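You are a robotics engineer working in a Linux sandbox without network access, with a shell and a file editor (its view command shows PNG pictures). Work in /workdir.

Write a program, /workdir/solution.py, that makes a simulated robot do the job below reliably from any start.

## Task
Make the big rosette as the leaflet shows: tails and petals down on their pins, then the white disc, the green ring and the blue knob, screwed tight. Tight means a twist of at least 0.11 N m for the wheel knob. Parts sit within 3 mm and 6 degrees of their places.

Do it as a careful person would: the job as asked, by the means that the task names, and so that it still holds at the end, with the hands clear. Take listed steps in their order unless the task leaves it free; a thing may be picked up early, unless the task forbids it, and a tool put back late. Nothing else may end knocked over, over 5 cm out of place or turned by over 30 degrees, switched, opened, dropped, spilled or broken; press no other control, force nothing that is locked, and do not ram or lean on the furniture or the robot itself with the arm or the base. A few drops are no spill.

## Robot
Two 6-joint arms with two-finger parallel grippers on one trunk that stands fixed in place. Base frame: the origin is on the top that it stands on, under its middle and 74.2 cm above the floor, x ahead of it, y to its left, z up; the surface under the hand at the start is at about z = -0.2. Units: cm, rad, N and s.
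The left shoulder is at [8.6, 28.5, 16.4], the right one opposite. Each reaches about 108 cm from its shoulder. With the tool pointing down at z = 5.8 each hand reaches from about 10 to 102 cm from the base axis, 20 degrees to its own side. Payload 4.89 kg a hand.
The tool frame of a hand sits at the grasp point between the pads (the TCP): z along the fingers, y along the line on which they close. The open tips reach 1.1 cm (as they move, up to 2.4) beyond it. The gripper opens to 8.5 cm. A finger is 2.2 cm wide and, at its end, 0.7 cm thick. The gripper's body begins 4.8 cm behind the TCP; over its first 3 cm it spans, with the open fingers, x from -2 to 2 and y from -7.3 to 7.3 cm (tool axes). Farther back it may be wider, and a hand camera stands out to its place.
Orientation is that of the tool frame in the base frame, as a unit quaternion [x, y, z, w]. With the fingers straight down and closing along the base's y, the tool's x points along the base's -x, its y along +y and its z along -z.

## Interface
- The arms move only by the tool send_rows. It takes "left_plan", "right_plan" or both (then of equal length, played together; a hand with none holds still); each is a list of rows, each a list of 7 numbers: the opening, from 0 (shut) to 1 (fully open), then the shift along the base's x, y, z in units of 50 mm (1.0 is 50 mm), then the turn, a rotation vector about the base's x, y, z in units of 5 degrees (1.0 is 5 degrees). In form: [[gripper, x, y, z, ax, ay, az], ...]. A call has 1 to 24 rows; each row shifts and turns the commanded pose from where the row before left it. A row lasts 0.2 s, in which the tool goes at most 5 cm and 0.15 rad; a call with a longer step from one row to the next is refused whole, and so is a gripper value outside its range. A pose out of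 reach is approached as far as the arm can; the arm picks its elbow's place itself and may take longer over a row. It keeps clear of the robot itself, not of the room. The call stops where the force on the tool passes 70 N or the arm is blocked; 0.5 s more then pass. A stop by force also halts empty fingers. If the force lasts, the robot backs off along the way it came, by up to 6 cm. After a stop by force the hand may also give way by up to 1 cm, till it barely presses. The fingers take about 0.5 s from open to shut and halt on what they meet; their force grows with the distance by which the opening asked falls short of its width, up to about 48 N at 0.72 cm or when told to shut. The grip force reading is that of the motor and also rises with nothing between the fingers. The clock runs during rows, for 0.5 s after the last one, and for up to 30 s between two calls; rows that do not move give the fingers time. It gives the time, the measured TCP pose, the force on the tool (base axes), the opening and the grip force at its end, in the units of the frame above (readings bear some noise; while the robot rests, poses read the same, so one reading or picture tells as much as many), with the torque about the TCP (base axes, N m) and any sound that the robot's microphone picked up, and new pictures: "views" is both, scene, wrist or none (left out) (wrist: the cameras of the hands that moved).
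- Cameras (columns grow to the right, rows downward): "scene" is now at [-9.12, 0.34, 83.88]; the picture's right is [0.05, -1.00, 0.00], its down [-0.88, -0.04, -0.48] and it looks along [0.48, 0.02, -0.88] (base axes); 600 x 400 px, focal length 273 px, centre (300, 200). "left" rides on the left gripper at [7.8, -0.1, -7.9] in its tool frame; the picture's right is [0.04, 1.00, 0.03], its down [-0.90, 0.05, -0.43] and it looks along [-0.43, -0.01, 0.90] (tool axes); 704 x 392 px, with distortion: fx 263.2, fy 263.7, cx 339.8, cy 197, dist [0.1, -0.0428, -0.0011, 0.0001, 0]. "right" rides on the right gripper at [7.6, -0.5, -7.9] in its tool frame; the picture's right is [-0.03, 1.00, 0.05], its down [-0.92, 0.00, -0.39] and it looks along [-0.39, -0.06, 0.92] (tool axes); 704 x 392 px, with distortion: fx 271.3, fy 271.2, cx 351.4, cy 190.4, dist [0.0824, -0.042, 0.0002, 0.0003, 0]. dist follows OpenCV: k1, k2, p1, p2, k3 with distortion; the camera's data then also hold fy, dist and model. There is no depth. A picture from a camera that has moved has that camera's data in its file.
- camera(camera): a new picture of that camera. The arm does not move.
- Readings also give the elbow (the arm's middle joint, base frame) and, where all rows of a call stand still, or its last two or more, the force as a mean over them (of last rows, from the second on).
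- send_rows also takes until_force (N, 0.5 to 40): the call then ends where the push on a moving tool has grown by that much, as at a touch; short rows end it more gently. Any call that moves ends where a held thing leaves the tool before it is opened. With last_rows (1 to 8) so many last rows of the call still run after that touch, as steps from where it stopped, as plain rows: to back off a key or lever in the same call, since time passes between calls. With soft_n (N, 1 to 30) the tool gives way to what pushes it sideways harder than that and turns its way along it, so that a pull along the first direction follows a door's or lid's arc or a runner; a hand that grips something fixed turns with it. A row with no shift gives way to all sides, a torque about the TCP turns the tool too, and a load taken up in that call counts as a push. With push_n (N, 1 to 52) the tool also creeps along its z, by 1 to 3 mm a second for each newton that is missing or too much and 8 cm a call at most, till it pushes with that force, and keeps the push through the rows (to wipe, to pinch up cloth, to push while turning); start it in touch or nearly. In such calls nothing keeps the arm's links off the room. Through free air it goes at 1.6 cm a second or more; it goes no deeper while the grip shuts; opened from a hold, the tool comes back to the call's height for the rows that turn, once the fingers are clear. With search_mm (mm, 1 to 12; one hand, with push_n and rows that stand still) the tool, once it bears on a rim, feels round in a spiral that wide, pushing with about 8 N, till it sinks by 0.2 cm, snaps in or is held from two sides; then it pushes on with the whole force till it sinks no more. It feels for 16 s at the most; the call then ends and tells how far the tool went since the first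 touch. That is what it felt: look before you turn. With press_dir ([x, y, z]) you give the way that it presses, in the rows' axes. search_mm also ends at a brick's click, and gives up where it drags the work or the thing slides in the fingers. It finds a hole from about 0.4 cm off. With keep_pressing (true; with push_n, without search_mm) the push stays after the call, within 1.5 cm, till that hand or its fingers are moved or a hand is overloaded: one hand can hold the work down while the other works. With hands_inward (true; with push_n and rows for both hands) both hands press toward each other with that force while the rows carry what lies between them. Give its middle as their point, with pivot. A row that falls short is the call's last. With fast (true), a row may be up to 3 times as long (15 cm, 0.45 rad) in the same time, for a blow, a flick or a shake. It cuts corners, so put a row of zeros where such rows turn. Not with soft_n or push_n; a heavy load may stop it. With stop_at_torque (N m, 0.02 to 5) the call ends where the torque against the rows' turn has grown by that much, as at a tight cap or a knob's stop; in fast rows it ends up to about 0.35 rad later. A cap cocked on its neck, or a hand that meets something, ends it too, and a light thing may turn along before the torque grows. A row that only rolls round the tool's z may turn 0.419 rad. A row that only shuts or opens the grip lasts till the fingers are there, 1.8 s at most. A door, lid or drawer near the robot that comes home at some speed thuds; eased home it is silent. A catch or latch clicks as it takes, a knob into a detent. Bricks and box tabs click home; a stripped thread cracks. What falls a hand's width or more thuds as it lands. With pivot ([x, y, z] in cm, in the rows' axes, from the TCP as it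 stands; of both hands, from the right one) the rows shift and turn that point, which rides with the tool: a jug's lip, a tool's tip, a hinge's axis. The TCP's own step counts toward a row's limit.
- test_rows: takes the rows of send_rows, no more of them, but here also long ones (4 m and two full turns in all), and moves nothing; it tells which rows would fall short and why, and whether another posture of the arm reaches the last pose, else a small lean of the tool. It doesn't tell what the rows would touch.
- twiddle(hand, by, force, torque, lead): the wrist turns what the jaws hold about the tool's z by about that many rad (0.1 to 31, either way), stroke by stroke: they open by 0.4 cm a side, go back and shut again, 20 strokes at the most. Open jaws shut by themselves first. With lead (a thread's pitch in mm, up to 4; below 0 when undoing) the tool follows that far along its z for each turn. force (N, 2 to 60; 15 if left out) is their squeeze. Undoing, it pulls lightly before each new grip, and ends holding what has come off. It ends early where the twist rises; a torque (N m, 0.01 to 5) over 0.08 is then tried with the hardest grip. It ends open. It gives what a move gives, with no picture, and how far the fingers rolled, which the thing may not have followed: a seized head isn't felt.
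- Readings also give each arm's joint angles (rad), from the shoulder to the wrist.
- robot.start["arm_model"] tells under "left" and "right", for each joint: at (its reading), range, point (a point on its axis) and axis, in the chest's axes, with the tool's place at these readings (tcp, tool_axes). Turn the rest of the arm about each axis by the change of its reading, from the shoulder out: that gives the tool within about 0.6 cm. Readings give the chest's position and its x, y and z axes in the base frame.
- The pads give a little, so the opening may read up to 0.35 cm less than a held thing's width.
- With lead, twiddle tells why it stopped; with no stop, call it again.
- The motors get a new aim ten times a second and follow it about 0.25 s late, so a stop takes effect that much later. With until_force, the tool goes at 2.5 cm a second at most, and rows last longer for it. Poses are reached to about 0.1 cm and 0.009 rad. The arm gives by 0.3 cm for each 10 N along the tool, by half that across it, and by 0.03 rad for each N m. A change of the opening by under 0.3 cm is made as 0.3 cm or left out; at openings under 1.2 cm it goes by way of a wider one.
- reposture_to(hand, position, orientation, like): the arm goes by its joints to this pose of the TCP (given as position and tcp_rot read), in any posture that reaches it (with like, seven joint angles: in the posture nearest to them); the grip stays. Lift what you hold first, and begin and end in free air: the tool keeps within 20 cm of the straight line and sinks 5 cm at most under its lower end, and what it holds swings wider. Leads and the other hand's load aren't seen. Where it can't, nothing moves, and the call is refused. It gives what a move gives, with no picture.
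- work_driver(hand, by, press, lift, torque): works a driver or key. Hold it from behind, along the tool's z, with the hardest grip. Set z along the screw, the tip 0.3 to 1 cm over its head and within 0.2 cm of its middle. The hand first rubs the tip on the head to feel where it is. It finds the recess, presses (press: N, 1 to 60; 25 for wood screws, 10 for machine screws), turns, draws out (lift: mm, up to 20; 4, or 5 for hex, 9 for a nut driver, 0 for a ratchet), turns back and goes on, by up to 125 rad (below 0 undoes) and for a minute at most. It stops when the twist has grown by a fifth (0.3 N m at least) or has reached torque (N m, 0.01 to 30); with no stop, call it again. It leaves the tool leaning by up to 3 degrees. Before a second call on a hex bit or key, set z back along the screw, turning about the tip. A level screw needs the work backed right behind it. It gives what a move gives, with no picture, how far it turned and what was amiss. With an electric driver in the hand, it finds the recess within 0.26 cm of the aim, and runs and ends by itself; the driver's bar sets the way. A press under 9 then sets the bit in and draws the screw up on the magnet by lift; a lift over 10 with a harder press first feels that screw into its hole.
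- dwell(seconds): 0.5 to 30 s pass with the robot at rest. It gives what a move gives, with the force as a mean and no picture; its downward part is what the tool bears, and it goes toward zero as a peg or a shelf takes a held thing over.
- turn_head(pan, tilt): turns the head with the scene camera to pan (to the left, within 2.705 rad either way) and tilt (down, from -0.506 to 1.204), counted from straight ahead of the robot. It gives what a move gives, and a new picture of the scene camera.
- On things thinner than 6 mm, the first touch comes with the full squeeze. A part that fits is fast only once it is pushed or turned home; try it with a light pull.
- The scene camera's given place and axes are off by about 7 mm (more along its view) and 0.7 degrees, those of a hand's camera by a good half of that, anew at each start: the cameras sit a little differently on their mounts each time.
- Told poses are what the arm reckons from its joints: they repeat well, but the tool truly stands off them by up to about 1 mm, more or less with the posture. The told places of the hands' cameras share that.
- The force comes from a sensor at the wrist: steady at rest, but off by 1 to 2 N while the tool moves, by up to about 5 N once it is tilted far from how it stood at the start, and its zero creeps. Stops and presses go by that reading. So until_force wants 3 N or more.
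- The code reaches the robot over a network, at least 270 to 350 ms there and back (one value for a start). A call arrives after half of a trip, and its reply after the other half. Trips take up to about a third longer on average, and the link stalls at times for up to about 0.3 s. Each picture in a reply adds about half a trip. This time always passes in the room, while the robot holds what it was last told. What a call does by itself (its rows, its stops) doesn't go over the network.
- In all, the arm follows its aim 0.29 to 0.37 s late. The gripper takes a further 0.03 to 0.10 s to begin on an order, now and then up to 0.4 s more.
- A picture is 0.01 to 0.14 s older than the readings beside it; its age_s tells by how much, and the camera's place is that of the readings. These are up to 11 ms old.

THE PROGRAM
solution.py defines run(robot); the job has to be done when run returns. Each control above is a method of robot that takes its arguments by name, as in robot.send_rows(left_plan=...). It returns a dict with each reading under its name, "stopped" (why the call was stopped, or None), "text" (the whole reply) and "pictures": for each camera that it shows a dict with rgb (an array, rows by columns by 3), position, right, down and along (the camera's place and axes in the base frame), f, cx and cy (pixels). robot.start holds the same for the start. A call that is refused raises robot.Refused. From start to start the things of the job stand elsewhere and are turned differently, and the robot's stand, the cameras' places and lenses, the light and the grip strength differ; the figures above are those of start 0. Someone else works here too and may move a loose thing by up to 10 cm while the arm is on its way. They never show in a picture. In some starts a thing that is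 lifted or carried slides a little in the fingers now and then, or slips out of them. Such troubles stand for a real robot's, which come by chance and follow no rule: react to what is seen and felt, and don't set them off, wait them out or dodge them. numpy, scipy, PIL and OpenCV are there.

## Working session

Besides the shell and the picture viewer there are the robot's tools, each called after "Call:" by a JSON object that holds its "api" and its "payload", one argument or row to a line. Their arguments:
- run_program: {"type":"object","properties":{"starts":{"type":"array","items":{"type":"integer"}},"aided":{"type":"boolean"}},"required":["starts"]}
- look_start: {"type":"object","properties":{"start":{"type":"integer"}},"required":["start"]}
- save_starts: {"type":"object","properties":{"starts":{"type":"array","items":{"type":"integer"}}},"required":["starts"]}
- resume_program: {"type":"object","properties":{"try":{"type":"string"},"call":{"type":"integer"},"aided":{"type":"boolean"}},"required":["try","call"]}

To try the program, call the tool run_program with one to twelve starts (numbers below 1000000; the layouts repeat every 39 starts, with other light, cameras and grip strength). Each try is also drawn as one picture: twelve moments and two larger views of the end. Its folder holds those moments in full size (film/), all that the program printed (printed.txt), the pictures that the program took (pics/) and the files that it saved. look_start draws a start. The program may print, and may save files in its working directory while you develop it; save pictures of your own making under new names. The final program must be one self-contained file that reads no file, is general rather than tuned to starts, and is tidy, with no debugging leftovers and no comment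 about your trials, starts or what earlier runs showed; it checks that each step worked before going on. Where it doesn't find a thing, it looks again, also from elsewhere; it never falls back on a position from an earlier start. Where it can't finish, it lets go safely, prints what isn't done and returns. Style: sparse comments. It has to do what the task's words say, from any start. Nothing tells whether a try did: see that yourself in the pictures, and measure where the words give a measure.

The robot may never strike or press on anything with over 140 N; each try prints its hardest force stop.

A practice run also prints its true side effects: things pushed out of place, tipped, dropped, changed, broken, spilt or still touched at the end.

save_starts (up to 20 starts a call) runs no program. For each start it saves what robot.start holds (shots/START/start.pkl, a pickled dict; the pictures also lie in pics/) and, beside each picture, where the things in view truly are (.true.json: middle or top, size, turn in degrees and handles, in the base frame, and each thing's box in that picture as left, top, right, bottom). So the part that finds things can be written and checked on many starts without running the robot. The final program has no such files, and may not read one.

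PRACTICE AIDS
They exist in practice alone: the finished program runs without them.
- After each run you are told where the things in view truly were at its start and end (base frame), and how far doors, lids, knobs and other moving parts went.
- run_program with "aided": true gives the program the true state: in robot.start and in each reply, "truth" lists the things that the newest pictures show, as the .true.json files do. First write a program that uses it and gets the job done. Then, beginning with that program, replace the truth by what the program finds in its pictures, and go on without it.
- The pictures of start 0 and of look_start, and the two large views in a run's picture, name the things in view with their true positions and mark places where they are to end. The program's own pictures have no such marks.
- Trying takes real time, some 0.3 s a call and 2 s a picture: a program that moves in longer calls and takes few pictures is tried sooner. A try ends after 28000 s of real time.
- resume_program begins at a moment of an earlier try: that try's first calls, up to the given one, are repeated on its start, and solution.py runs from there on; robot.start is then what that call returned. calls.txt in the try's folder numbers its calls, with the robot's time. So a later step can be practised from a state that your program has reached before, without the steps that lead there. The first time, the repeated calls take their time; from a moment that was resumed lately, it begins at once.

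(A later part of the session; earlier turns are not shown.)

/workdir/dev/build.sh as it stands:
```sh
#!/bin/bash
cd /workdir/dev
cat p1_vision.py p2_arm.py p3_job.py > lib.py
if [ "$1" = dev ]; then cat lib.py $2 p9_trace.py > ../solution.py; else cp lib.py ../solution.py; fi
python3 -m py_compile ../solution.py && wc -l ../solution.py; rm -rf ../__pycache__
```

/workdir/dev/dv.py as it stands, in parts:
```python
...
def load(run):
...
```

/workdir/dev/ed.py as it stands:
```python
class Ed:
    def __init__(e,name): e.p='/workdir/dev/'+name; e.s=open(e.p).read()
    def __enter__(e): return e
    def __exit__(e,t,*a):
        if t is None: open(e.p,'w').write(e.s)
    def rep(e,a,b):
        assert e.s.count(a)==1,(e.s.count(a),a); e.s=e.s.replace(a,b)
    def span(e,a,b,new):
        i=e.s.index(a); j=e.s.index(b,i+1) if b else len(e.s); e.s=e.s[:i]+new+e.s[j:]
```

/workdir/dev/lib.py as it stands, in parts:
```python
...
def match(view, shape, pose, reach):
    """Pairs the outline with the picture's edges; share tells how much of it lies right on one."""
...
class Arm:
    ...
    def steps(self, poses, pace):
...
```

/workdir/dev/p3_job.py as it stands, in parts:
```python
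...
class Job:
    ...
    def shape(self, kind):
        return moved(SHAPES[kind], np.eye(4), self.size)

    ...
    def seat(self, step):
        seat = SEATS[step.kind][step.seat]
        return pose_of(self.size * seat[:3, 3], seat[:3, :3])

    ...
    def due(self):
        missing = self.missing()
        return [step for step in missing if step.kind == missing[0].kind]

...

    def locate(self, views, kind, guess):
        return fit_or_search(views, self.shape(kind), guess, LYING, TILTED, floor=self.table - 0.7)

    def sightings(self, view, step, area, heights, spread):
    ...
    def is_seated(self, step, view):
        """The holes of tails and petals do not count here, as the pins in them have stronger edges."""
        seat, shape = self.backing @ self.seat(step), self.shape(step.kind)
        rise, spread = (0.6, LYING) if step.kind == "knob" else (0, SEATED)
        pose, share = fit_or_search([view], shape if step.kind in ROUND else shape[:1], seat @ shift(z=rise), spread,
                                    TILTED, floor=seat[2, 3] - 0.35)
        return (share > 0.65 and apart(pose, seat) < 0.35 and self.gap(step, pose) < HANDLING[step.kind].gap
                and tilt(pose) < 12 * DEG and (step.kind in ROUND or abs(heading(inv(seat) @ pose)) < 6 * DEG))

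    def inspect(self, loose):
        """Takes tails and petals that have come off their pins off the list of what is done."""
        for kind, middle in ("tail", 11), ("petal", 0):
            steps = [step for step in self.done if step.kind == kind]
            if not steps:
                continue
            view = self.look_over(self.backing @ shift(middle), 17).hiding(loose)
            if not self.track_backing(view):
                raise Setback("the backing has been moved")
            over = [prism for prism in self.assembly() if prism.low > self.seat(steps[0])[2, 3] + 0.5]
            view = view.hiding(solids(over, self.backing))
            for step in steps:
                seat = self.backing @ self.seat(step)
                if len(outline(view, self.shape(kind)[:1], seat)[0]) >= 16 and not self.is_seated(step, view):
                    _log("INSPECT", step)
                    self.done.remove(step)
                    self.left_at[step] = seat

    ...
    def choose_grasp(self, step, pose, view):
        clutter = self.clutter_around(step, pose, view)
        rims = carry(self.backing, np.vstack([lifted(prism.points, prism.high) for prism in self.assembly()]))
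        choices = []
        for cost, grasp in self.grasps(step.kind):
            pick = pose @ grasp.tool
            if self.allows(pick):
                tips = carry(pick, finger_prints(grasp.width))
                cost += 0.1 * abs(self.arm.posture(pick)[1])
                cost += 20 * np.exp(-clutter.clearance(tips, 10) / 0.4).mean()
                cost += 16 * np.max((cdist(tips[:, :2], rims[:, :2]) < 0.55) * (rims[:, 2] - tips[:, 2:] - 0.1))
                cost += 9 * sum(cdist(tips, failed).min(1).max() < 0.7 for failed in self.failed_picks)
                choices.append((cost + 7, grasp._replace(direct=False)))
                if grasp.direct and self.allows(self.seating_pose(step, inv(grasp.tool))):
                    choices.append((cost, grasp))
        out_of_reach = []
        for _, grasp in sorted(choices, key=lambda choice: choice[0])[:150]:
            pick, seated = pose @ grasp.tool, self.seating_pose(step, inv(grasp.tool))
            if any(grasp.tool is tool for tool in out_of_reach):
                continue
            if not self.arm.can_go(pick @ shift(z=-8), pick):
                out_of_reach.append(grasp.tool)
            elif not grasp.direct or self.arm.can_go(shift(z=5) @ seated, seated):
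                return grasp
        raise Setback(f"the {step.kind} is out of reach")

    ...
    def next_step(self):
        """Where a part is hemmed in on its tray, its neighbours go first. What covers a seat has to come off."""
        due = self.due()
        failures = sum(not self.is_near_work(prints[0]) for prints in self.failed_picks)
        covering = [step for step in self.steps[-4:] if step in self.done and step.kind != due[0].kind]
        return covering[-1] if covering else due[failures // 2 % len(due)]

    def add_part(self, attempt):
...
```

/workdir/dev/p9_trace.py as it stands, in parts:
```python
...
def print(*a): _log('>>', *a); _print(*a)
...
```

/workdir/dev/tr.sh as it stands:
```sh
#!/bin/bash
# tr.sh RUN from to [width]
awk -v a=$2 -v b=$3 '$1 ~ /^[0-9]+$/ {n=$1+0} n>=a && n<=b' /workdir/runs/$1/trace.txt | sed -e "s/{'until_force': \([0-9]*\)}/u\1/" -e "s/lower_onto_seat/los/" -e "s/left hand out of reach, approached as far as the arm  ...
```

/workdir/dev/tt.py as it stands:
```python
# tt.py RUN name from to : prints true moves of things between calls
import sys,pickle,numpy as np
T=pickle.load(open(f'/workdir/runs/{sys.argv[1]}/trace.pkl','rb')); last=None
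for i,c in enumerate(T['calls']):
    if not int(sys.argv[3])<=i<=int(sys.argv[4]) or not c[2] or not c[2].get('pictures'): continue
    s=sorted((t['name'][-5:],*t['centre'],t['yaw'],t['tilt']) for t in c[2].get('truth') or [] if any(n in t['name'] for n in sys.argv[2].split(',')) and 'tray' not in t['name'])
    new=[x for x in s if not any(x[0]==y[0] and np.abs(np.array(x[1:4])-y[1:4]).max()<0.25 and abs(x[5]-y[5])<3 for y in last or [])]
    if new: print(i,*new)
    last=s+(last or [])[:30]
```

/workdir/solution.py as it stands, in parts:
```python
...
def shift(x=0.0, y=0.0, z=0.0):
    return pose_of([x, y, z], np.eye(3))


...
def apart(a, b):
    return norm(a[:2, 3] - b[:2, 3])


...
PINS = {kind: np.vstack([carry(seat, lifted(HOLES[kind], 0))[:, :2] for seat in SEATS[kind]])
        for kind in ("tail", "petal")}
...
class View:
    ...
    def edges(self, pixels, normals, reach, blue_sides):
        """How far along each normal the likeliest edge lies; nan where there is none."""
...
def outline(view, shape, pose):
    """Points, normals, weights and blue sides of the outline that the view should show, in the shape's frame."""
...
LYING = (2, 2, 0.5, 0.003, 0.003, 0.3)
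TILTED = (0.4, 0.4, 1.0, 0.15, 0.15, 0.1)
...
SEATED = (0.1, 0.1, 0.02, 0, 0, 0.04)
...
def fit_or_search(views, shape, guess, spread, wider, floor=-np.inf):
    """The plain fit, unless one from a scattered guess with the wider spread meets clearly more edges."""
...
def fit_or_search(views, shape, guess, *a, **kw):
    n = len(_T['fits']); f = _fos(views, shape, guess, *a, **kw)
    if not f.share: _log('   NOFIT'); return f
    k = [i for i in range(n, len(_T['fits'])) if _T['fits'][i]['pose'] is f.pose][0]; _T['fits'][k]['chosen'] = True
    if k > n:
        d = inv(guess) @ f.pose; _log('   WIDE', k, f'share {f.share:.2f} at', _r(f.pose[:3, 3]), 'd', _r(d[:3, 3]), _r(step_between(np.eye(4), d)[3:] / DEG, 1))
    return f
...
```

Call:
{"api": "run_program", "payload": {
  "starts": [18,17,16,19],
  "aided": true
}}

```text
start 18: the program ran to its end; ended at 1986 s after 937 calls; force stops 0; side effects: rosette tray b was pushed out of place; picture: runs/032_start18/film.png
truly, at the start (base frame, cm): rosette backing middle [33.2, 5.0, 1.6], turned 87.0 degrees; rosette petal middle [26.1, -20.2, 0.9], turned -91.0 degrees; rosette petal middle [25.2, -30.2, 0.9], turned -105.0 degrees; rosette petal middle [35.0, -21.2, 0.9], turned -125.0 degrees; rosette petal middle [33.9, -29.9, 0.9], turned 59.0 degrees; rosette petal middle [43.0, -22.3, 0.9], turned -82.0 degrees; rosette petal middle [43.9, -30.0, 0.9], turned 95.0 degrees; rosette tail middle [27.2, 38.7, 0.9], turned -174.0 degrees; rosette tail middle [28.8, 43.3, 0.9], turned 172.0 degrees; rosette tail middle [25.9, 33.2, 0.9], turned -10.0 degrees; rosette disc middle [39.9, 40.0, 0.5], turned 82.0 degrees; rosette ring middle [36.5, 25.2, 0.2], turned 71.0 degrees; wheel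 knob middle [24.8, 27.2, 0.4], turned 161.0 degrees; big rosette leaflet middle [60.6, 8.9, 12.5], turned -88.0 degrees; petal tray middle [34.6, -25.5, 0.0], turned -91.0 degrees; rosette parts tray middle [33.4, 33.4, 0.1], turned -98.0 degrees
truly, at the end (base frame, cm): rosette backing middle [30.5, 22.1, 1.6], turned 81.0 degrees; rosette petal middle [28.9, 18.0, 1.2], turned -69.0 degrees; rosette petal middle [32.0, 21.9, 1.2], turned -9.0 degrees; rosette petal middle [25.3, 27.2, 1.2], turned 113.0 degrees; rosette petal middle [24.0, 18.8, 1.2], turned -127.0 degrees; rosette petal middle [22.3, 23.4, 1.2], turned 170.0 degrees; rosette petal middle [30.2, 26.4, 1.2], turned 48.0 degrees; rosette tail middle [37.2, 17.3, 0.4], turned -23.0 degrees; rosette tail middle [38.3, 20.8, 0.4], turned -9.0 degrees; rosette tail middle [38.4, 24.6, 0.4], turned 6.0 degrees; rosette disc middle [41.3, 47.5, 0.5], turned 80.0 degrees; rosette ring middle [37.5, 32.8, 0.2], turned 69.0 degrees; wheel knob middle [25.8, 34.6, 0.4], turned 160.0 degrees; rosette parts tray middle [34.8, 41.7, 0.1], turned -100.0 degrees; big rosette leaflet middle [60.6, 8.9, 12.5], turned -88.0 degrees
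@ 275 the fingers have missed
@ 288 the fingers have missed
@ 319 the fingers have missed
@ 390 the fingers have missed
@ 446 the fingers have missed
@ 482 the fingers have missed
@ 497 the fingers have missed
@ 551 the fingers have missed
@ 643 the fingers have missed
@ 656 the fingers have missed
@ 688 the fingers have missed
@ 741 the fingers have missed
@ 814 the fingers have missed
@ 934 parts have come off again
Not done: white disc, green ring, blue knob, tightening the knob. Reason: parts have come off again.
calls 937 cpu 90

start 17: the program ran to its end; ended at 2091 s after 831 calls; force stops 0; side effects: none; picture: runs/032_start17/film.png
truly, at the start (base frame, cm): rosette backing middle [38.1, 8.6, 1.6], turned -99.0 degrees; rosette petal middle [28.3, -16.6, 0.9], turned -95.0 degrees; rosette petal middle [27.4, -27.6, 0.9], turned -95.0 degrees; rosette petal middle [36.7, -17.3, 0.9], turned -81.0 degrees; rosette petal middle [35.8, -28.4, 0.9], turned -95.0 degrees; rosette petal middle [45.1, -18.1, 0.9], turned 85.0 degrees; rosette petal middle [44.7, -28.0, 0.9], turned -115.0 degrees; rosette tail middle [39.7, 48.2, 0.8], turned 162.0 degrees; rosette tail middle [39.3, 42.1, 0.8], turned -6.0 degrees; rosette tail middle [34.8, 37.8, 0.8], turned -26.0 degrees; rosette disc middle [51.3, 42.5, 0.5], turned 159.0 degrees; rosette ring middle [44.9, 27.7, 0.2], turned -14.0 degrees; wheel knob middle [35.4, 28.9, 0.4], turned 114.0 degrees; petal tray middle [36.2, -22.9, 0.0], turned -95.0 degrees; rosette parts tray middle [43.0, 36.8, 0.0], turned -108.0 degrees; big rosette leaflet middle [64.8, 6.2, 12.5], turned -97.0 degrees
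truly, at the end (base frame, cm): rosette backing middle [41.5, -3.4, 1.6], turned -98.0 degrees; rosette petal middle [46.7, -8.5, 1.2], turned -71.0 degrees; rosette petal middle [41.9, -7.8, 1.2], turned -126.0 degrees; rosette petal middle [43.1, 0.8, 1.2], turned 110.0 degrees; rosette petal middle [40.0, -3.1, 1.2], turned 171.0 degrees; rosette petal middle [49.8, -4.6, 1.2], turned -11.0 degrees; rosette petal middle [48.0, 0.0, 1.2], turned 49.0 degrees; rosette tail middle [34.7, 1.5, 0.4], turned 157.0 degrees; rosette tail middle [33.6, -2.1, 0.4], turned 170.0 degrees; rosette tail middle [33.5, -6.0, 0.4], turned -175.0 degrees; rosette disc middle [51.3, 42.5, 0.5], turned 159.0 degrees; rosette ring middle [44.9, 27.7, 0.2], turned -14.0 degrees; wheel knob middle [35.4, 28.9, 0.4], turned 114.0 degrees; rosette parts tray middle [43.0, 36.8, 0.0], turned -108.0 degrees; petal tray middle [36.2, -22.9, 0.0], turned -95.0 degrees; big rosette leaflet middle [64.8, 6.2, 12.5], turned -97.0 degrees
@ 248 the fingers have missed
@ 264 the right arm is held up
@ 305 the fingers have missed
@ 321 the fingers have missed
@ 377 the fingers have missed
@ 722 the fingers have missed
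@ 828 parts have come off again
Not done: white disc, green ring, blue knob, tightening the knob. Reason: parts have come off again.
calls 831 cpu 83

start 16: the program ran to its end; ended at 1886 s after 833 calls; force stops 1, the hardest at 70 N; side effects: none; picture: runs/032_start16/film.png
truly, at the start (base frame, cm): rosette backing middle [31.8, 3.4, 2.0], turned 26.0 degrees; rosette petal middle [28.5, -22.5, 1.1], turned -95.0 degrees; rosette petal middle [28.5, -34.7, 1.1], turned -94.0 degrees; rosette petal middle [36.8, -23.2, 1.1], turned -95.0 degrees; rosette petal middle [35.9, -32.9, 1.1], turned -124.0 degrees; rosette petal middle [44.8, -23.1, 1.1], turned 103.0 degrees; rosette petal middle [45.1, -34.1, 1.1], turned 88.0 degrees; rosette tail middle [34.6, 39.2, 1.1], turned 167.0 degrees; rosette tail middle [33.3, 33.7, 1.1], turned 167.0 degrees; rosette tail middle [32.1, 28.2, 1.1], turned 167.0 degrees; rosette disc middle [45.1, 31.5, 0.8], turned -12.0 degrees; rosette ring middle [41.9, 21.4, 0.5], turned 144.0 degrees; wheel knob middle [29.9, 18.8, 0.7], turned 37.0 degrees; big rosette leaflet middle [64.0, -0.5, 12.8], turned -96.0 degrees; petal tray middle [36.4, -29.1, 0.3], turned -95.0 degrees; rosette parts tray middle [38.7, 28.5, 0.3], turned -103.0 degrees
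truly, at the end (base frame, cm): rosette backing middle [39.1, 3.9, 2.0], turned 4.0 degrees; rosette petal middle [43.4, 5.1, 1.5], turned -27.0 degrees; rosette petal middle [39.2, 2.3, 1.5], turned -87.0 degrees; rosette petal middle [38.7, 12.4, 1.5], turned 91.0 degrees; rosette petal middle [43.2, 10.1, 1.5], turned 30.0 degrees; rosette petal middle [34.4, 9.7, 1.5], turned 151.0 degrees; rosette petal middle [34.6, 4.6, 1.5], turned -147.0 degrees; rosette tail middle [35.7, -4.0, 0.7], turned -102.0 degrees; rosette tail middle [39.6, -4.4, 0.7], turned -87.0 degrees; rosette tail middle [43.4, -3.6, 0.7], turned -72.0 degrees; rosette disc middle [45.1, 31.5, 0.8], turned -12.0 degrees; rosette ring middle [41.9, 21.4, 0.5], turned 144.0 degrees; wheel knob middle [29.9, 18.8, 0.7], turned 37.0 degrees; big rosette leaflet middle [64.0, -0.5, 12.8], turned -96.0 degrees; petal tray middle [36.4, -29.1, 0.3], turned -95.0 degrees; rosette parts tray middle [38.7, 28.5, 0.3], turned -103.0 degrees
@ 20 the views of the backing do not agree
@ 320 the fingers have missed
@ 355 the fingers have missed
@ 588 the right arm is held up
@ 806 the fingers have missed
@ 830 parts have come off again
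Not done: white disc, green ring, blue knob, tightening the knob. Reason: parts have come off again.
calls 833 cpu 74

start 19: the program ran to its end; ended at 1975 s after 855 calls; force stops 2, the hardest at 70 N; side effects: none; picture: runs/032_start19/film.png
truly, at the start (base frame, cm): rosette backing middle [37.7, 10.0, 1.5], turned -175.0 degrees; rosette petal middle [33.6, -20.9, 0.6], turned -82.0 degrees; rosette petal middle [34.6, -30.6, 0.6], turned -78.0 degrees; rosette petal middle [40.9, -17.3, 0.6], turned 124.0 degrees; rosette petal middle [42.6, -29.0, 0.6], turned -78.0 degrees; rosette petal middle [49.2, -19.7, 0.6], turned 45.0 degrees; rosette petal middle [51.5, -28.4, 0.6], turned 74.0 degrees; rosette tail middle [29.8, 45.6, 0.7], turned 175.0 degrees; rosette tail middle [29.3, 39.9, 0.7], turned 175.0 degrees; rosette tail middle [28.8, 34.3, 0.7], turned 175.0 degrees; rosette disc middle [43.7, 38.1, 0.4], turned 43.0 degrees; rosette ring middle [43.2, 27.6, 0.1], turned -137.0 degrees; wheel knob middle [26.3, 25.1, 0.3], turned 167.0 degrees; petal tray middle [41.6, -23.9, -0.2], turned -78.0 degrees; big rosette leaflet middle [64.0, 8.7, 12.4], turned -88.0 degrees; rosette parts tray middle [35.2, 35.5, -0.1], turned -95.0 degrees
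truly, at the end (base frame, cm): rosette backing middle [34.5, 4.2, 1.5], turned -163.0 degrees; rosette petal middle [32.2, -2.7, 1.1], turned -131.0 degrees; rosette petal middle [37.1, -3.7, 1.1], turned -70.0 degrees; rosette petal middle [40.3, -0.1, 1.1], turned -10.0 degrees; rosette petal middle [34.1, 5.7, 1.1], turned 107.0 degrees; rosette petal middle [30.8, 2.1, 1.1], turned 165.0 degrees; rosette petal middle [38.9, 4.6, 1.1], turned 49.0 degrees; rosette tail middle [35.8, 12.4, 0.3], turned 94.0 degrees; rosette tail middle [32.2, 11.8, 0.3], turned 107.0 degrees; rosette tail middle [28.8, 10.3, 0.3], turned 120.0 degrees; rosette disc middle [43.7, 38.1, 0.4], turned 43.0 degrees; rosette ring middle [43.2, 27.6, 0.1], turned -137.0 degrees; wheel knob middle [26.3, 25.1, 0.3], turned 167.0 degrees; rosette parts tray middle [35.2, 35.5, -0.1], turned -95.0 degrees; big rosette leaflet middle [64.0, 8.7, 12.4], turned -88.0 degrees; petal tray middle [41.6, -23.9, -0.2], turned -78.0 degrees
@ 413 the fingers have missed
@ 448 the fingers have missed
@ 661 the right arm is held up
@ 674 the petal is out of reach
@ 758 the fingers have missed
@ 771 the fingers have missed
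@ 852 parts have come off again
Not done: white disc, green ring, blue knob, tightening the knob. Reason: parts have come off again.
calls 855 cpu 69
```

```bash
cd /workdir/dev; python3 - <<'E'
from ed import Ed
with Ed('p3_job.py') as e:
    e.rep('''        covering = [step for step in self.steps[-4:] if step in self.done and step.kind != due[0].kind]
''','''        covering = [step for step in self.steps[-4:]
                    if step in self.done and self.seat(step)[2, 3] > self.seat(due[0])[2, 3]]
''')
E
./build.sh dev; python3 tt.py 032_start18 backing 220 460 | cut -c1-100 | tr '\n' ';'; echo; ./tr.sh 032_start18 266 279 180 | grep -v "can_go\|settle"; grep -n "70 N\|force" ../runs/032_start19/trace.txt | grep -v until | cut -c1-260 | head
```

```text
1331 ../solution.py
220 ('cking', 33.3, 5.0, 1.6, 87.0, 0);277 ('cking', 33.2, 5.4, 1.6, 78.0, 0);290 ('cking', 33.0, 6.7, 1.6, 79.0, 0);321 ('cking', 31.9, 5.1, 1.6, 84.0, 0);392 ('cking', 31.8, 6.7, 1.6, 81.0, 0);448 ('cking', 31.8, 8.8, 1.6, 80.0, 0);
266 t647 guesses/look_over/look r  p [39.79,4.76,19.02] w 5.12 F [-0.2,0.7,0.2] M [-0.11,-0.01,-0.01] 
267 t650 find/look_over/look r  p [39.81,4.77,13.96] w 5.12 F [-0.2,0.4,1.3] M [-0.05,-0.02,0.01] 
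   fit 597 find/locate [267] share 1.00 at [34.74,4.75,0.8] yaw -4.1 tilt 4.6 d [-0.05,-0.01,0.02] [-0.0,-0.0,-0.3]
   fit 598 find/track_backing [267] share 0.89 at [29.83,5.1,-0.86] yaw -3.5 tilt 0.0 d [0.02,0.01,-0.01] [0.0,0.0,0.2]
270 t652 pick r  p [37.96,3.96,11.0] w 5.12 F [0.1,0.3,0.8] M [-0.01,-0.01,0.0] 
271 t655 pick/look r u10 p [36.86,4.26,6.6] w 5.08 F [-0.1,0.7,1.0] M [-0.08,-0.07,0.03] 
   fit 599 pick/locate [267,271] share 0.97 at [34.73,4.76,0.83] yaw -4.0 tilt 4.5 d [-0.01,0.01,0.03] [-0.0,-0.0,0.1]
273 t657 pick/take r u10 p [36.44,4.4,4.99] w 5.12 F [0.4,0.4,1.0] M [-0.01,0.01,0.01] 
274 t660 pick/take/feel r u4 p [36.02,4.47,3.24] w 5.12 F [0.8,0.5,0.9] M [-0.04,0.07,0.04] 
275 t662 pick/take/grip r  p [36.26,4.65,3.99] w 0.0 F [2.1,0.8,18.3] M [0.03,-0.11,0.01] 
!! SETBACK the fingers have missed
276 t665 free_hand/let_go/grip r  p [36.29,4.65,4.12] w 1.99 F [-0.2,0.2,3.1] M [-0.05,-0.08,0.01] 
277 t668 free_hand/let_go/look r u10 p [37.01,4.14,7.13] w 1.99 F [0.6,0.1,0.5] M [0.02,0.06,0.0] 
278 t669 free_hand r  p [37.46,4.05,8.99] w 1.99 F [0.2,0.5,0.1] M [-0.04,0.02,0.02] 
279 t671 guesses/look_over/look r  p [39.83,4.75,18.98] w 1.99 F [-0.7,0.4,-0.2] M [-0.06,-0.08,-0.01] 
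641:448 t1064 pick/take/grip r  p [34.56, 8.81, 3.97] w 0.0 F [-0.2, -1.0, 2.5] M [0.1, -0.07, 0.03] {'stopped': 'stopped in row 2 (right hand): the force on the tool passed its limit at 70 N (the readings are from after the stop); the commanded pose is now th
1143:758 t1755 pick/take/grip r  p [35.75, 8.58, 3.95] w 0.0 F [0.2, -0.8, 0.2] M [0.11, 0.02, 0.02] {'stopped': 'stopped in row 1 (right hand): the force on the tool passed its limit at 70 N (the readings are from after the stop); the commanded pose is now th
```

```bash
cd /workdir/dev; python3 - <<'E'
from ed import Ed
with Ed('p3_job.py') as e:
    e.rep('''                cost += 16 * np.max((cdist(tips[:, :2], rims[:, :2]) < 0.55) * (rims[:, 2] - tips[:, 2:] - 0.1))
''','''                in_the_way = np.max((cdist(tips[:, :2], rims[:, :2]) < 0.55) * (rims[:, 2] - tips[:, 2:]))
                cost += 9 * (in_the_way > 0.25) + 9 * (in_the_way > 1.2)
''')
    e.rep('''    def locate(self, views, kind, guess):
        return fit_or_search(views, self.shape(kind), guess, LYING, TILTED, floor=self.table - 0.7)
''','''    def shape_at(self, kind, pose):
        """On a seat, the holes of tails and petals are left out, as the pins in them have stronger edges."""
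        seats = [self.backing @ self.seat(step) for step in self.steps if step.kind == kind and kind in PINS]
        return self.shape(kind)[:1] if any(apart(pose, seat) < 0.5 for seat in seats) else self.shape(kind)

    def locate(self, views, kind, guess):
        return fit_or_search(views, self.shape_at(kind, guess), guess, LYING, TILTED, floor=self.table - 0.7)
''')
    e.span('''        """The holes of tails and petals do not count here''','''        return (share > 0.65''','''        seat = self.backing @ self.seat(step)
        rise, spread = (0.6, LYING) if step.kind == "knob" else (0, SEATED)
        pose, share = fit_or_search([view], self.shape_at(step.kind, seat), seat @ shift(z=rise), spread, TILTED,
                                    floor=seat[2, 3] - 0.35)
''')
    e.rep("outline(view, self.shape(kind)[:1], seat)","outline(view, self.shape_at(kind, seat), seat)")
E
cat > p4_undo.py <<'E'


# ---- practice only: pretends that a tail has come off once the ring is on ----
_ns = Job.next_step
def _ns2(job):
    if len(job.done) == 11 and not hasattr(job, 'undid'):
        job.undid = True; s = job.steps[1]; job.done.remove(s); job.left_at[s] = job.backing @ job.seat(s)
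    return _ns(job)
Job.next_step = _ns2
E
./build.sh dev
```

```text
1336 ../solution.py
```

Call:
{"api": "run_program", "payload": {
  "starts": [18,17],
  "aided": true
}}

```text
start 18: the program ran to its end; ended at 1855 s after 851 calls; force stops 1, the hardest at 81 N; side effects: none; picture: runs/033_start18/film.png
truly, at the start (base frame, cm): rosette backing middle [33.2, 5.0, 1.6], turned 87.0 degrees; rosette petal middle [26.1, -20.2, 0.9], turned -91.0 degrees; rosette petal middle [25.2, -30.2, 0.9], turned -105.0 degrees; rosette petal middle [35.0, -21.2, 0.9], turned -125.0 degrees; rosette petal middle [33.9, -29.9, 0.9], turned 59.0 degrees; rosette petal middle [43.0, -22.3, 0.9], turned -82.0 degrees; rosette petal middle [43.9, -30.0, 0.9], turned 95.0 degrees; rosette tail middle [27.2, 38.7, 0.9], turned -174.0 degrees; rosette tail middle [28.8, 43.3, 0.9], turned 172.0 degrees; rosette tail middle [25.9, 33.2, 0.9], turned -10.0 degrees; rosette disc middle [39.9, 40.0, 0.5], turned 82.0 degrees; rosette ring middle [36.5, 25.2, 0.2], turned 71.0 degrees; wheel knob middle [24.8, 27.2, 0.4], turned 161.0 degrees; big rosette leaflet middle [60.6, 8.9, 12.5], turned -88.0 degrees; petal tray middle [34.6, -25.5, 0.0], turned -91.0 degrees; rosette parts tray middle [33.4, 33.4, 0.1], turned -98.0 degrees
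truly, at the end (base frame, cm): rosette backing middle [32.7, 7.3, 1.6], turned 123.0 degrees; rosette petal middle [34.3, 3.2, 1.2], turned -25.0 degrees; rosette petal middle [33.9, 8.2, 1.2], turned 38.0 degrees; rosette petal middle [25.5, 7.7, 1.1], turned 151.0 degrees; rosette petal middle [30.1, 0.4, 1.1], turned -90.0 degrees; rosette petal middle [29.6, 10.3, 1.1], turned 92.0 degrees; rosette petal middle [25.7, 2.8, 1.1], turned -149.0 degrees; rosette tail middle [40.9, 8.4, 0.4], turned 21.0 degrees; rosette tail middle [39.3, 11.7, 0.4], turned 35.0 degrees; rosette tail middle [36.8, 14.5, 0.4], turned 49.0 degrees; rosette disc middle [29.9, 5.4, 2.3], turned 9.0 degrees; rosette ring middle [29.9, 5.3, 2.5], turned -55.0 degrees; wheel knob middle [29.9, 5.4, 3.6], turned -32.0 degrees; big rosette leaflet middle [60.6, 8.9, 12.5], turned -88.0 degrees; rosette parts tray middle [34.0, 34.8, 0.1], turned -98.0 degrees; petal tray middle [34.6, -25.5, 0.0], turned -91.0 degrees
@ 274 the knob has to be laid aside first
@ 762 the knob does not get tight
@ 772 the backing has been moved
calls 851 cpu 30

start 17: the program ran to its end; ended at 1126 s after 453 calls; force stops 0; side effects: none; picture: runs/033_start17/film.png
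truly, at the start (base frame, cm): rosette backing middle [38.1, 8.6, 1.6], turned -99.0 degrees; rosette petal middle [28.3, -16.6, 0.9], turned -95.0 degrees; rosette petal middle [27.4, -27.6, 0.9], turned -95.0 degrees; rosette petal middle [36.7, -17.3, 0.9], turned -81.0 degrees; rosette petal middle [35.8, -28.4, 0.9], turned -95.0 degrees; rosette petal middle [45.1, -18.1, 0.9], turned 85.0 degrees; rosette petal middle [44.7, -28.0, 0.9], turned -115.0 degrees; rosette tail middle [39.7, 48.2, 0.8], turned 162.0 degrees; rosette tail middle [39.3, 42.1, 0.8], turned -6.0 degrees; rosette tail middle [34.8, 37.8, 0.8], turned -26.0 degrees; rosette disc middle [51.3, 42.5, 0.5], turned 159.0 degrees; rosette ring middle [44.9, 27.7, 0.2], turned -14.0 degrees; wheel knob middle [35.4, 28.9, 0.4], turned 114.0 degrees; petal tray middle [36.2, -22.9, 0.0], turned -95.0 degrees; rosette parts tray middle [43.0, 36.8, 0.0], turned -108.0 degrees; big rosette leaflet middle [64.8, 6.2, 12.5], turned -97.0 degrees
truly, at the end (base frame, cm): rosette backing middle [38.6, 8.7, 1.6], turned -102.0 degrees; rosette petal middle [38.6, 4.4, 1.1], turned -133.0 degrees; rosette petal middle [43.5, 3.4, 1.1], turned -68.0 degrees; rosette petal middle [46.8, 7.0, 1.1], turned -11.0 degrees; rosette petal middle [45.2, 11.7, 1.1], turned 48.0 degrees; rosette petal middle [40.5, 12.8, 1.1], turned 104.0 degrees; rosette petal middle [37.1, 9.1, 1.1], turned 168.0 degrees; rosette tail middle [32.0, 13.9, 0.4], turned 155.0 degrees; rosette tail middle [30.7, 10.3, 0.4], turned 169.0 degrees; rosette tail middle [30.4, 6.5, 0.4], turned -177.0 degrees; rosette disc middle [41.8, 8.0, 2.3], turned 31.0 degrees; rosette ring middle [41.9, 8.1, 2.5], turned 180.0 degrees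; wheel knob middle [41.9, 8.0, 3.7], turned 113.0 degrees; big rosette leaflet middle [64.8, 6.2, 12.5], turned -97.0 degrees; petal tray middle [36.2, -22.9, 0.0], turned -95.0 degrees; rosette parts tray middle [43.0, 36.8, 0.0], turned -108.0 degrees
calls 453 cpu 23
```

```bash
cd /workdir/dev; cat > tw.py <<'E'
# tw.py RUN : compact log of the tightening
import sys,pickle,numpy as np,re
d=f'/workdir/runs/{sys.argv[1]}'; T=pickle.load(open(d+'/trace.pkl','rb')); L=open(d+'/trace.txt').read().split('\n'); w=[]; row=[]
def flush():
    global row
    if row: print('   wring',*row); row=[]
for j,l in enumerate(L):
    m=re.match(r'(\d+) t\d+ (\S+) (\w)',l)
    if l.startswith(('!!','KNOB')): flush(); print(l)
    if not m or not re.search('tighten|screw|twist',m[2]): continue
    n=int(m[1]); name,kw,r=T['calls'][n]; h={'l':'left','r':'right'}[m[3]]; o='right' if h=='left' else 'left'
    if 'wring' in m[2]:
        if name=='dwell':
            w.append(r[h+'_moment'][2])
            if len(w)==6: row.append(f'{np.mean(w):.2f}'); w=[]
        continue
    flush()
    if m[2].endswith('screw_down/grip') and not r['stopped'] and len(sys.argv)<3 or m[2].endswith('screw_down') and len(sys.argv)<3: continue
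    print(n,m[2].split('/',1)[-1],m[3],r[h+'_position'],'w',r[h+'_grip_width'],r[o+'_grip_width'],'F',r[h+'_wrist_force'],'Mz',r[h+'_moment'][2],'STOP'*bool(r['stopped']),*[(t['name'][-4:],list(t['centre']),t['yaw'],t['tilt']) for t in r.get('truth') or [] if r['pictures'] and t['name'][-4:] in ('knob','king')])
E
python3 tw.py 033_start18 | sed 's/np.float64//g; s/, /,/g'
```

```text
!! SETBACK the knob has to be laid aside first
299 twist l [30.01,5.28,6.48] w 3.52 5.12 F [-0.6,-0.7,3.8] Mz 0.03 
303 look l [29.86,5.18,10.71] w 4.51 5.12 F [-0.3,-1.6,0.5] Mz 0.0  ('king',[33.3,5.1,1.6],87.0,0) ('knob',[30.0,5.3,4.5],-28.0,0)
305 take l [29.92,5.21,7.51] w 4.51 5.12 F [-0.2,-1.4,0.3] Mz 0.02 
306 take/feel l [30.07,5.24,5.74] w 4.51 5.12 F [-0.3,-1.3,1.0] Mz 0.01 
307 take/grip l [30.08,5.24,5.77] w 3.48 5.12 F [-0.1,-1.1,1.7] Mz 0.01 
308 tighten r [35.3,-5.21,9.63] w 5.12 3.48 F [1.1,0.2,0.7] Mz 0.09 
309 take r [33.63,-2.07,4.61] w 5.12 3.48 F [1.5,0.0,1.3] Mz 0.11 
310 take/feel r [33.23,-1.05,3.24] w 5.12 3.48 F [1.2,-0.1,1.3] Mz 0.09 
311 take/grip r [33.24,-1.06,3.24] w 4.2 3.48 F [1.3,0.0,1.5] Mz 0.11 
315 screw_down/twist l [29.94,5.25,5.63] w 3.48 4.2 F [-0.7,-0.4,5.8] Mz 0.04 
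319 screw_down/twist l [29.91,5.29,5.58] w 3.44 4.2 F [-1.0,0.2,6.8] Mz 0.02 
323 screw_down/twist l [29.98,5.25,5.46] w 3.48 4.2 F [-2.0,-1.1,4.2] Mz 0.04 
327 screw_down/twist l [30.01,5.26,5.71] w 3.52 4.2 F [-2.0,-0.6,6.2] Mz 0.03 
331 screw_down/twist l [29.99,5.24,5.45] w 3.48 4.2 F [-1.6,-0.2,7.2] Mz 0.04 
335 screw_down/twist l [29.99,5.25,5.59] w 3.48 4.2 F [-1.8,-0.6,6.7] Mz 0.02 
339 screw_down/twist l [30.03,5.32,5.43] w 3.48 4.2 F [-0.5,-0.7,3.4] Mz 0.02 
343 screw_down/twist l [30.04,5.25,5.64] w 3.52 4.2 F [-2.1,-0.5,6.0] Mz 0.04 
347 screw_down/twist l [29.97,5.21,5.51] w 3.48 4.2 F [2.1,0.1,5.8] Mz 0.02 
351 screw_down/twist l [29.98,5.28,5.37] w 3.48 4.2 F [-1.2,-1.2,6.4] Mz 0.03 
355 screw_down/twist l [29.99,5.25,5.64] w 3.48 4.2 F [-0.7,-1.4,6.0] Mz 0.01 
359 screw_down/twist l [29.97,5.28,5.38] w 3.52 4.2 F [-1.2,-0.2,6.2] Mz 0.04 
363 screw_down/twist l [29.95,5.28,5.43] w 3.52 4.2 F [-1.9,-0.6,6.2] Mz 0.03 
367 screw_down/twist l [30.04,5.28,5.5] w 3.48 4.2 F [-2.2,-0.8,6.1] Mz 0.03 
371 screw_down/twist l [30.04,5.28,5.56] w 3.52 4.2 F [-2.2,-0.6,6.1] Mz 0.03 
375 screw_down/twist l [30.0,5.2,5.44] w 3.48 4.2 F [-1.7,3.3,4.4] Mz 0.04 
379 screw_down/twist l [29.95,5.22,5.59] w 3.52 4.2 F [-1.3,-3.6,6.1] Mz 0.03 
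383 screw_down/twist l [29.97,5.27,5.45] w 3.48 4.2 F [-1.1,-2.1,3.2] Mz 0.03 
387 screw_down/twist l [29.97,5.33,5.72] w 3.48 4.2 F [-1.6,-1.3,5.3] Mz 0.03 
391 screw_down/twist l [29.95,5.21,5.49] w 3.48 4.2 F [-1.0,-0.6,6.5] Mz 0.03 
395 screw_down/twist l [29.94,5.22,5.55] w 3.52 4.2 F [-1.5,-4.2,5.4] Mz 0.03 
399 screw_down/twist l [29.98,5.31,5.48] w 3.52 4.2 F [-1.4,-0.1,5.9] Mz 0.04 
403 screw_down/twist l [30.06,5.25,5.56] w 3.48 4.2 F [-2.6,3.4,7.3] Mz 0.04 
407 screw_down/twist l [29.96,5.21,5.47] w 3.48 4.2 F [-1.2,0.0,5.3] Mz 0.04 
411 screw_down/twist l [29.9,5.23,5.52] w 3.52 4.2 F [0.1,-2.6,0.5] Mz -0.08 STOP
   wring -0.00 0.03 0.09 0.04 0.06 0.05 0.02 0.03 0.03 0.02 0.02 0.03 0.03 0.04
516 screw_down/twist l [30.03,5.27,5.54] w 3.52 0.0 F [0.1,-2.6,0.8] Mz 0.04 STOP
   wring 0.05 0.04 0.03 0.03 0.04 0.04 0.04 0.03 0.04 0.05 0.04 0.03 0.06 0.04
621 screw_down/twist l [30.02,5.24,5.67] w 3.52 0.0 F [1.3,-0.4,5.0] Mz 0.05 
625 screw_down/twist l [29.91,5.18,5.47] w 3.48 0.0 F [-0.4,-2.3,5.7] Mz 0.16 
629 screw_down/twist l [30.08,5.14,5.52] w 3.48 0.0 F [1.4,-3.7,5.8] Mz 0.07 
633 screw_down/twist l [30.09,5.28,5.46] w 3.52 0.0 F [0.3,-2.4,5.6] Mz 0.15 
637 screw_down/twist l [30.08,5.29,5.56] w 3.48 0.0 F [-0.3,-1.7,5.7] Mz 0.17 
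641 screw_down/twist l [29.97,5.28,5.46] w 3.52 0.0 F [0.2,-2.2,6.0] Mz 0.17 
645 screw_down/twist l [30.05,5.23,5.54] w 3.48 0.0 F [0.6,-2.4,5.7] Mz 0.18 
649 screw_down/twist l [30.04,5.35,5.39] w 3.52 0.0 F [-0.4,-2.2,5.8] Mz 0.16 
653 screw_down/twist l [30.03,5.12,5.5] w 3.52 0.0 F [0.5,-2.4,6.1] Mz 0.16 
657 screw_down/twist l [29.99,5.22,5.6] w 3.48 0.0 F [-0.2,-1.6,1.6] Mz -0.03 STOP
   wring 0.05 0.04 0.03 0.05 0.03 0.03 0.05 0.04 0.03 0.01 0.05 0.04 0.04 0.03
762 screw_down/twist l [30.0,5.26,5.68] w 3.48 0.0 F [0.7,-2.0,0.4] Mz 0.07 STOP
!! SETBACK the knob does not get tight
763 grip l [30.0,5.26,5.68] w 4.44 0.0 F [0.1,-1.7,0.0] Mz 0.03 
764 grip r [33.58,-1.1,4.08] w 5.33 4.44 F [0.9,0.4,0.7] Mz 0.09 
765 tighten r [35.89,-5.66,10.96] w 5.33 4.44 F [0.8,1.1,1.0] Mz 0.1 
767 use r [42.96,-50.83,19.37] w 5.33 4.44 F [-0.6,1.1,0.7] Mz -0.01 
768 use r [43.98,-53.98,19.08] w 5.33 4.44 F [-0.4,1.1,1.2] Mz -0.01 
770 look l [29.99,5.17,10.7] w 4.44 5.33 F [0.5,-1.2,-0.5] Mz 0.03  ('king',[32.7,7.3,1.6],127.0,0) ('knob',[30.0,5.3,3.7],4.0,0)
!! SETBACK the backing has been moved
774 use l [43.98,54.0,19.03] w 4.44 5.33 F [-0.4,-1.8,-0.4] Mz 0.02 
777 look r [29.86,5.28,10.66] w 4.39 4.44 F [-0.7,0.2,0.8] Mz 0.0  ('king',[32.7,7.3,1.6],127.0,0) ('knob',[30.0,5.3,3.7],4.0,0)
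780 take r [29.95,5.19,7.46] w 4.39 4.44 F [-0.3,0.3,1.5] Mz 0.01 
781 take/feel r [29.94,5.21,5.59] w 4.39 4.44 F [-0.1,1.0,1.1] Mz 0.01 
782 take/grip r [29.95,5.21,5.63] w 3.52 4.44 F [-0.8,0.5,1.8] Mz -0.01 
783 tighten l [39.12,15.77,11.35] w 5.24 3.52 F [-0.1,-2.6,-0.3] Mz -0.15 
784 tighten l [39.4,12.4,9.63] w 5.24 3.52 F [-0.4,-1.2,-1.8] Mz -0.07 
785 take l [36.39,10.14,4.64] w 5.24 3.52 F [0.2,-2.7,-0.8] Mz -0.2 
786 take/feel l [35.61,9.54,3.17] w 5.24 3.52 F [0.2,-2.7,-1.0] Mz -0.19 
787 take/grip l [35.63,9.55,3.2] w 4.24 3.52 F [-0.1,-3.0,-0.5] Mz -0.22 
791 screw_down/twist r [29.92,5.18,5.74] w 3.48 4.24 F [0.4,0.2,2.0] Mz -0.26 STOP
   wring 0.09 0.11 0.14 0.15 0.17 0.24 0.31
844 grip r [29.78,5.25,5.73] w 4.44 4.24 F [-0.2,0.8,1.2] Mz 0.0 
845 grip l [35.57,9.5,3.19] w 5.28 4.44 F [0.3,-3.5,-1.7] Mz -0.26 
846 tighten l [40.09,12.98,11.01] w 5.28 4.44 F [-0.3,-2.6,-1.2] Mz -0.19 
847 let_go/grip r [29.77,5.25,5.73] w 5.16 5.28 F [-0.1,0.7,1.1] Mz 0.0 
848 let_go/look r [29.99,5.18,9.7] w 5.16 5.28 F [-0.4,0.2,0.2] Mz 0.0  ('king',[32.7,7.3,1.6],123.0,0) ('knob',[29.9,5.4,3.6],-32.0,0)
KNOB 1.0 [-0.09  0.12 -0.04]
```

```bash
cd /workdir/dev; python3 - <<'E'
import pickle
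T=pickle.load(open('/workdir/runs/033_start18/trace.pkl','rb'))
for n in list(range(403,418))+list(range(421,445,3))+[516,657,762]:
    name,kw,r=T['calls'][n]
    print(n,name[:5],r['right_position'],r['right_grip_width'],r['right_wrist_force'],r['right_moment'],'| L',r['left_wrist_force'],r['left_moment'][2],(r['stopped'] or '')[:110])
print([ (n,c[2]['stopped'][:120]) for n,c in enumerate(T['calls']) if c[2] and 'limit' in (c[2].get('stopped') or '')])
E
```

```text
403 send_ [33.26, -1.13, 3.29] 4.2 [2.0, -1.2, 4.6] [-0.09, 0.31, 0.12] | L [-2.6, 3.4, 7.3] 0.04 
404 send_ [33.26, -1.12, 3.29] 4.2 [2.1, -1.2, 4.8] [-0.07, 0.31, 0.14] | L [-0.7, -1.2, 1.0] 0.02 
405 send_ [33.26, -1.11, 3.29] 4.2 [1.8, -1.0, 4.6] [-0.03, 0.31, 0.12] | L [-0.6, -1.7, 0.4] 0.02 
406 send_ [33.24, -1.12, 3.29] 4.2 [1.7, -1.0, 4.4] [-0.06, 0.34, 0.17] | L [-0.1, 1.1, 0.8] 0.04 
407 send_ [33.24, -1.11, 3.29] 4.2 [1.4, -0.9, 4.7] [-0.08, 0.34, 0.15] | L [-1.2, 0.0, 5.3] 0.04 
408 send_ [33.24, -1.11, 3.3] 4.2 [1.6, -0.8, 4.7] [-0.04, 0.36, 0.15] | L [-0.1, -1.9, -0.5] 0.02 
409 send_ [33.24, -1.1, 3.3] 4.2 [1.5, -0.6, 4.5] [0.0, 0.34, 0.14] | L [-1.0, -1.6, 0.3] 0.03 
410 send_ [33.23, -1.12, 3.3] 4.2 [1.2, -0.9, 4.9] [-0.1, 0.37, 0.2] | L [-1.6, -0.7, 0.1] 0.02 
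411 send_ [33.24, -1.05, 3.28] 4.2 [1.0, 0.4, 1.7] [0.02, 0.19, 0.21] | L [0.1, -2.6, 0.5] -0.08 stopped in row 15 (left hand): the torque grew by the amount asked; the commanded pose is now the measured one
412 send_ [33.23, -1.06, 3.29] 4.2 [0.9, 0.2, 0.8] [-0.02, 0.21, 0.09] | L [-0.4, -2.0, 0.4] 0.02 
413 send_ [33.24, -1.06, 3.29] 4.2 [1.1, 0.4, 0.9] [-0.03, 0.25, 0.13] | L [-0.5, -1.4, 0.6] 0.02 
414 send_ [33.23, -1.05, 3.29] 4.2 [0.6, 0.8, 0.5] [0.12, 0.07, 0.13] | L [-0.1, -2.7, 0.7] 0.07 
415 send_ [33.24, -1.06, 3.29] 4.2 [1.8, 0.6, 1.9] [-0.22, 0.51, 0.04] | L [-1.0, -1.7, 1.1] 0.05 
416 dwell [33.24, -1.06, 3.3] 4.2 [2.7, 2.0, 0.6] [-0.1, 0.33, 0.12] | L [-1.0, -2.4, 0.2] -0.04 
417 dwell [33.24, -1.06, 3.3] 4.2 [3.0, 2.6, 0.5] [-0.15, 0.36, 0.19] | L [-1.0, -2.3, 0.2] -0.05 
421 dwell [33.24, -1.06, 3.3] 4.2 [0.2, -1.0, 2.2] [0.04, 0.33, 0.17] | L [0.3, -1.3, -0.1] 0.12 
424 dwell [33.24, -1.07, 3.31] 4.2 [1.4, 0.7, 0.7] [0.07, 0.19, 0.1] | L [-0.2, -2.6, 0.9] 0.04 
427 dwell [33.24, -1.07, 3.32] 4.2 [0.4, -1.8, 3.3] [0.0, 0.34, 0.14] | L [0.1, -1.5, 0.6] 0.12 
430 dwell [33.19, -1.08, 3.33] 4.15 [-0.4, 1.0, 1.4] [-0.12, 0.26, 0.13] | L [1.2, -1.6, 1.0] 0.06 
433 dwell [33.2, -1.08, 3.33] 4.15 [-1.4, -0.8, 2.9] [-0.08, 0.35, 0.22] | L [1.7, -0.6, 0.6] 0.11 
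436 send_ [33.56, -1.19, 4.01] 0.0 [3.3, -5.3, 21.3] [-0.03, 0.09, 0.07] | L [-3.3, 2.4, 3.2] 0.11 
439 dwell [33.55, -1.18, 4.0] 0.0 [3.3, -4.9, 21.2] [-0.04, 0.08, 0.07] | L [-3.0, 2.9, 3.3] 0.05 
442 dwell [33.55, -1.18, 4.0] 0.0 [3.1, -4.8, 21.1] [-0.03, 0.07, 0.07] | L [-2.6, 3.2, 3.3] 0.01 
516 send_ [33.58, -1.1, 4.08] 0.0 [1.3, 0.3, 0.6] [0.0, 0.17, 0.11] | L [0.1, -2.6, 0.8] 0.04 stopped in row 20 (left hand): the torque grew by the amount asked; the commanded pose is now the measured one
657 send_ [33.58, -1.1, 4.08] 0.0 [1.0, 0.3, 0.5] [0.02, 0.14, 0.09] | L [-0.2, -1.6, 1.6] -0.03 stopped in row 20 (left hand): the torque grew by the amount asked; the commanded pose is now the measured one
762 send_ [33.58, -1.1, 4.08] 0.0 [1.1, 0.5, 0.9] [-0.04, 0.14, 0.11] | L [0.7, -2.0, 0.4] 0.07 stopped in row 20 (left hand): the torque grew by the amount asked; the commanded pose is now the measured one
[(457, 'stopped in row 4 (right hand): the force on the tool passed its limit at 81 N (the readings are from after the stop); th')]
```

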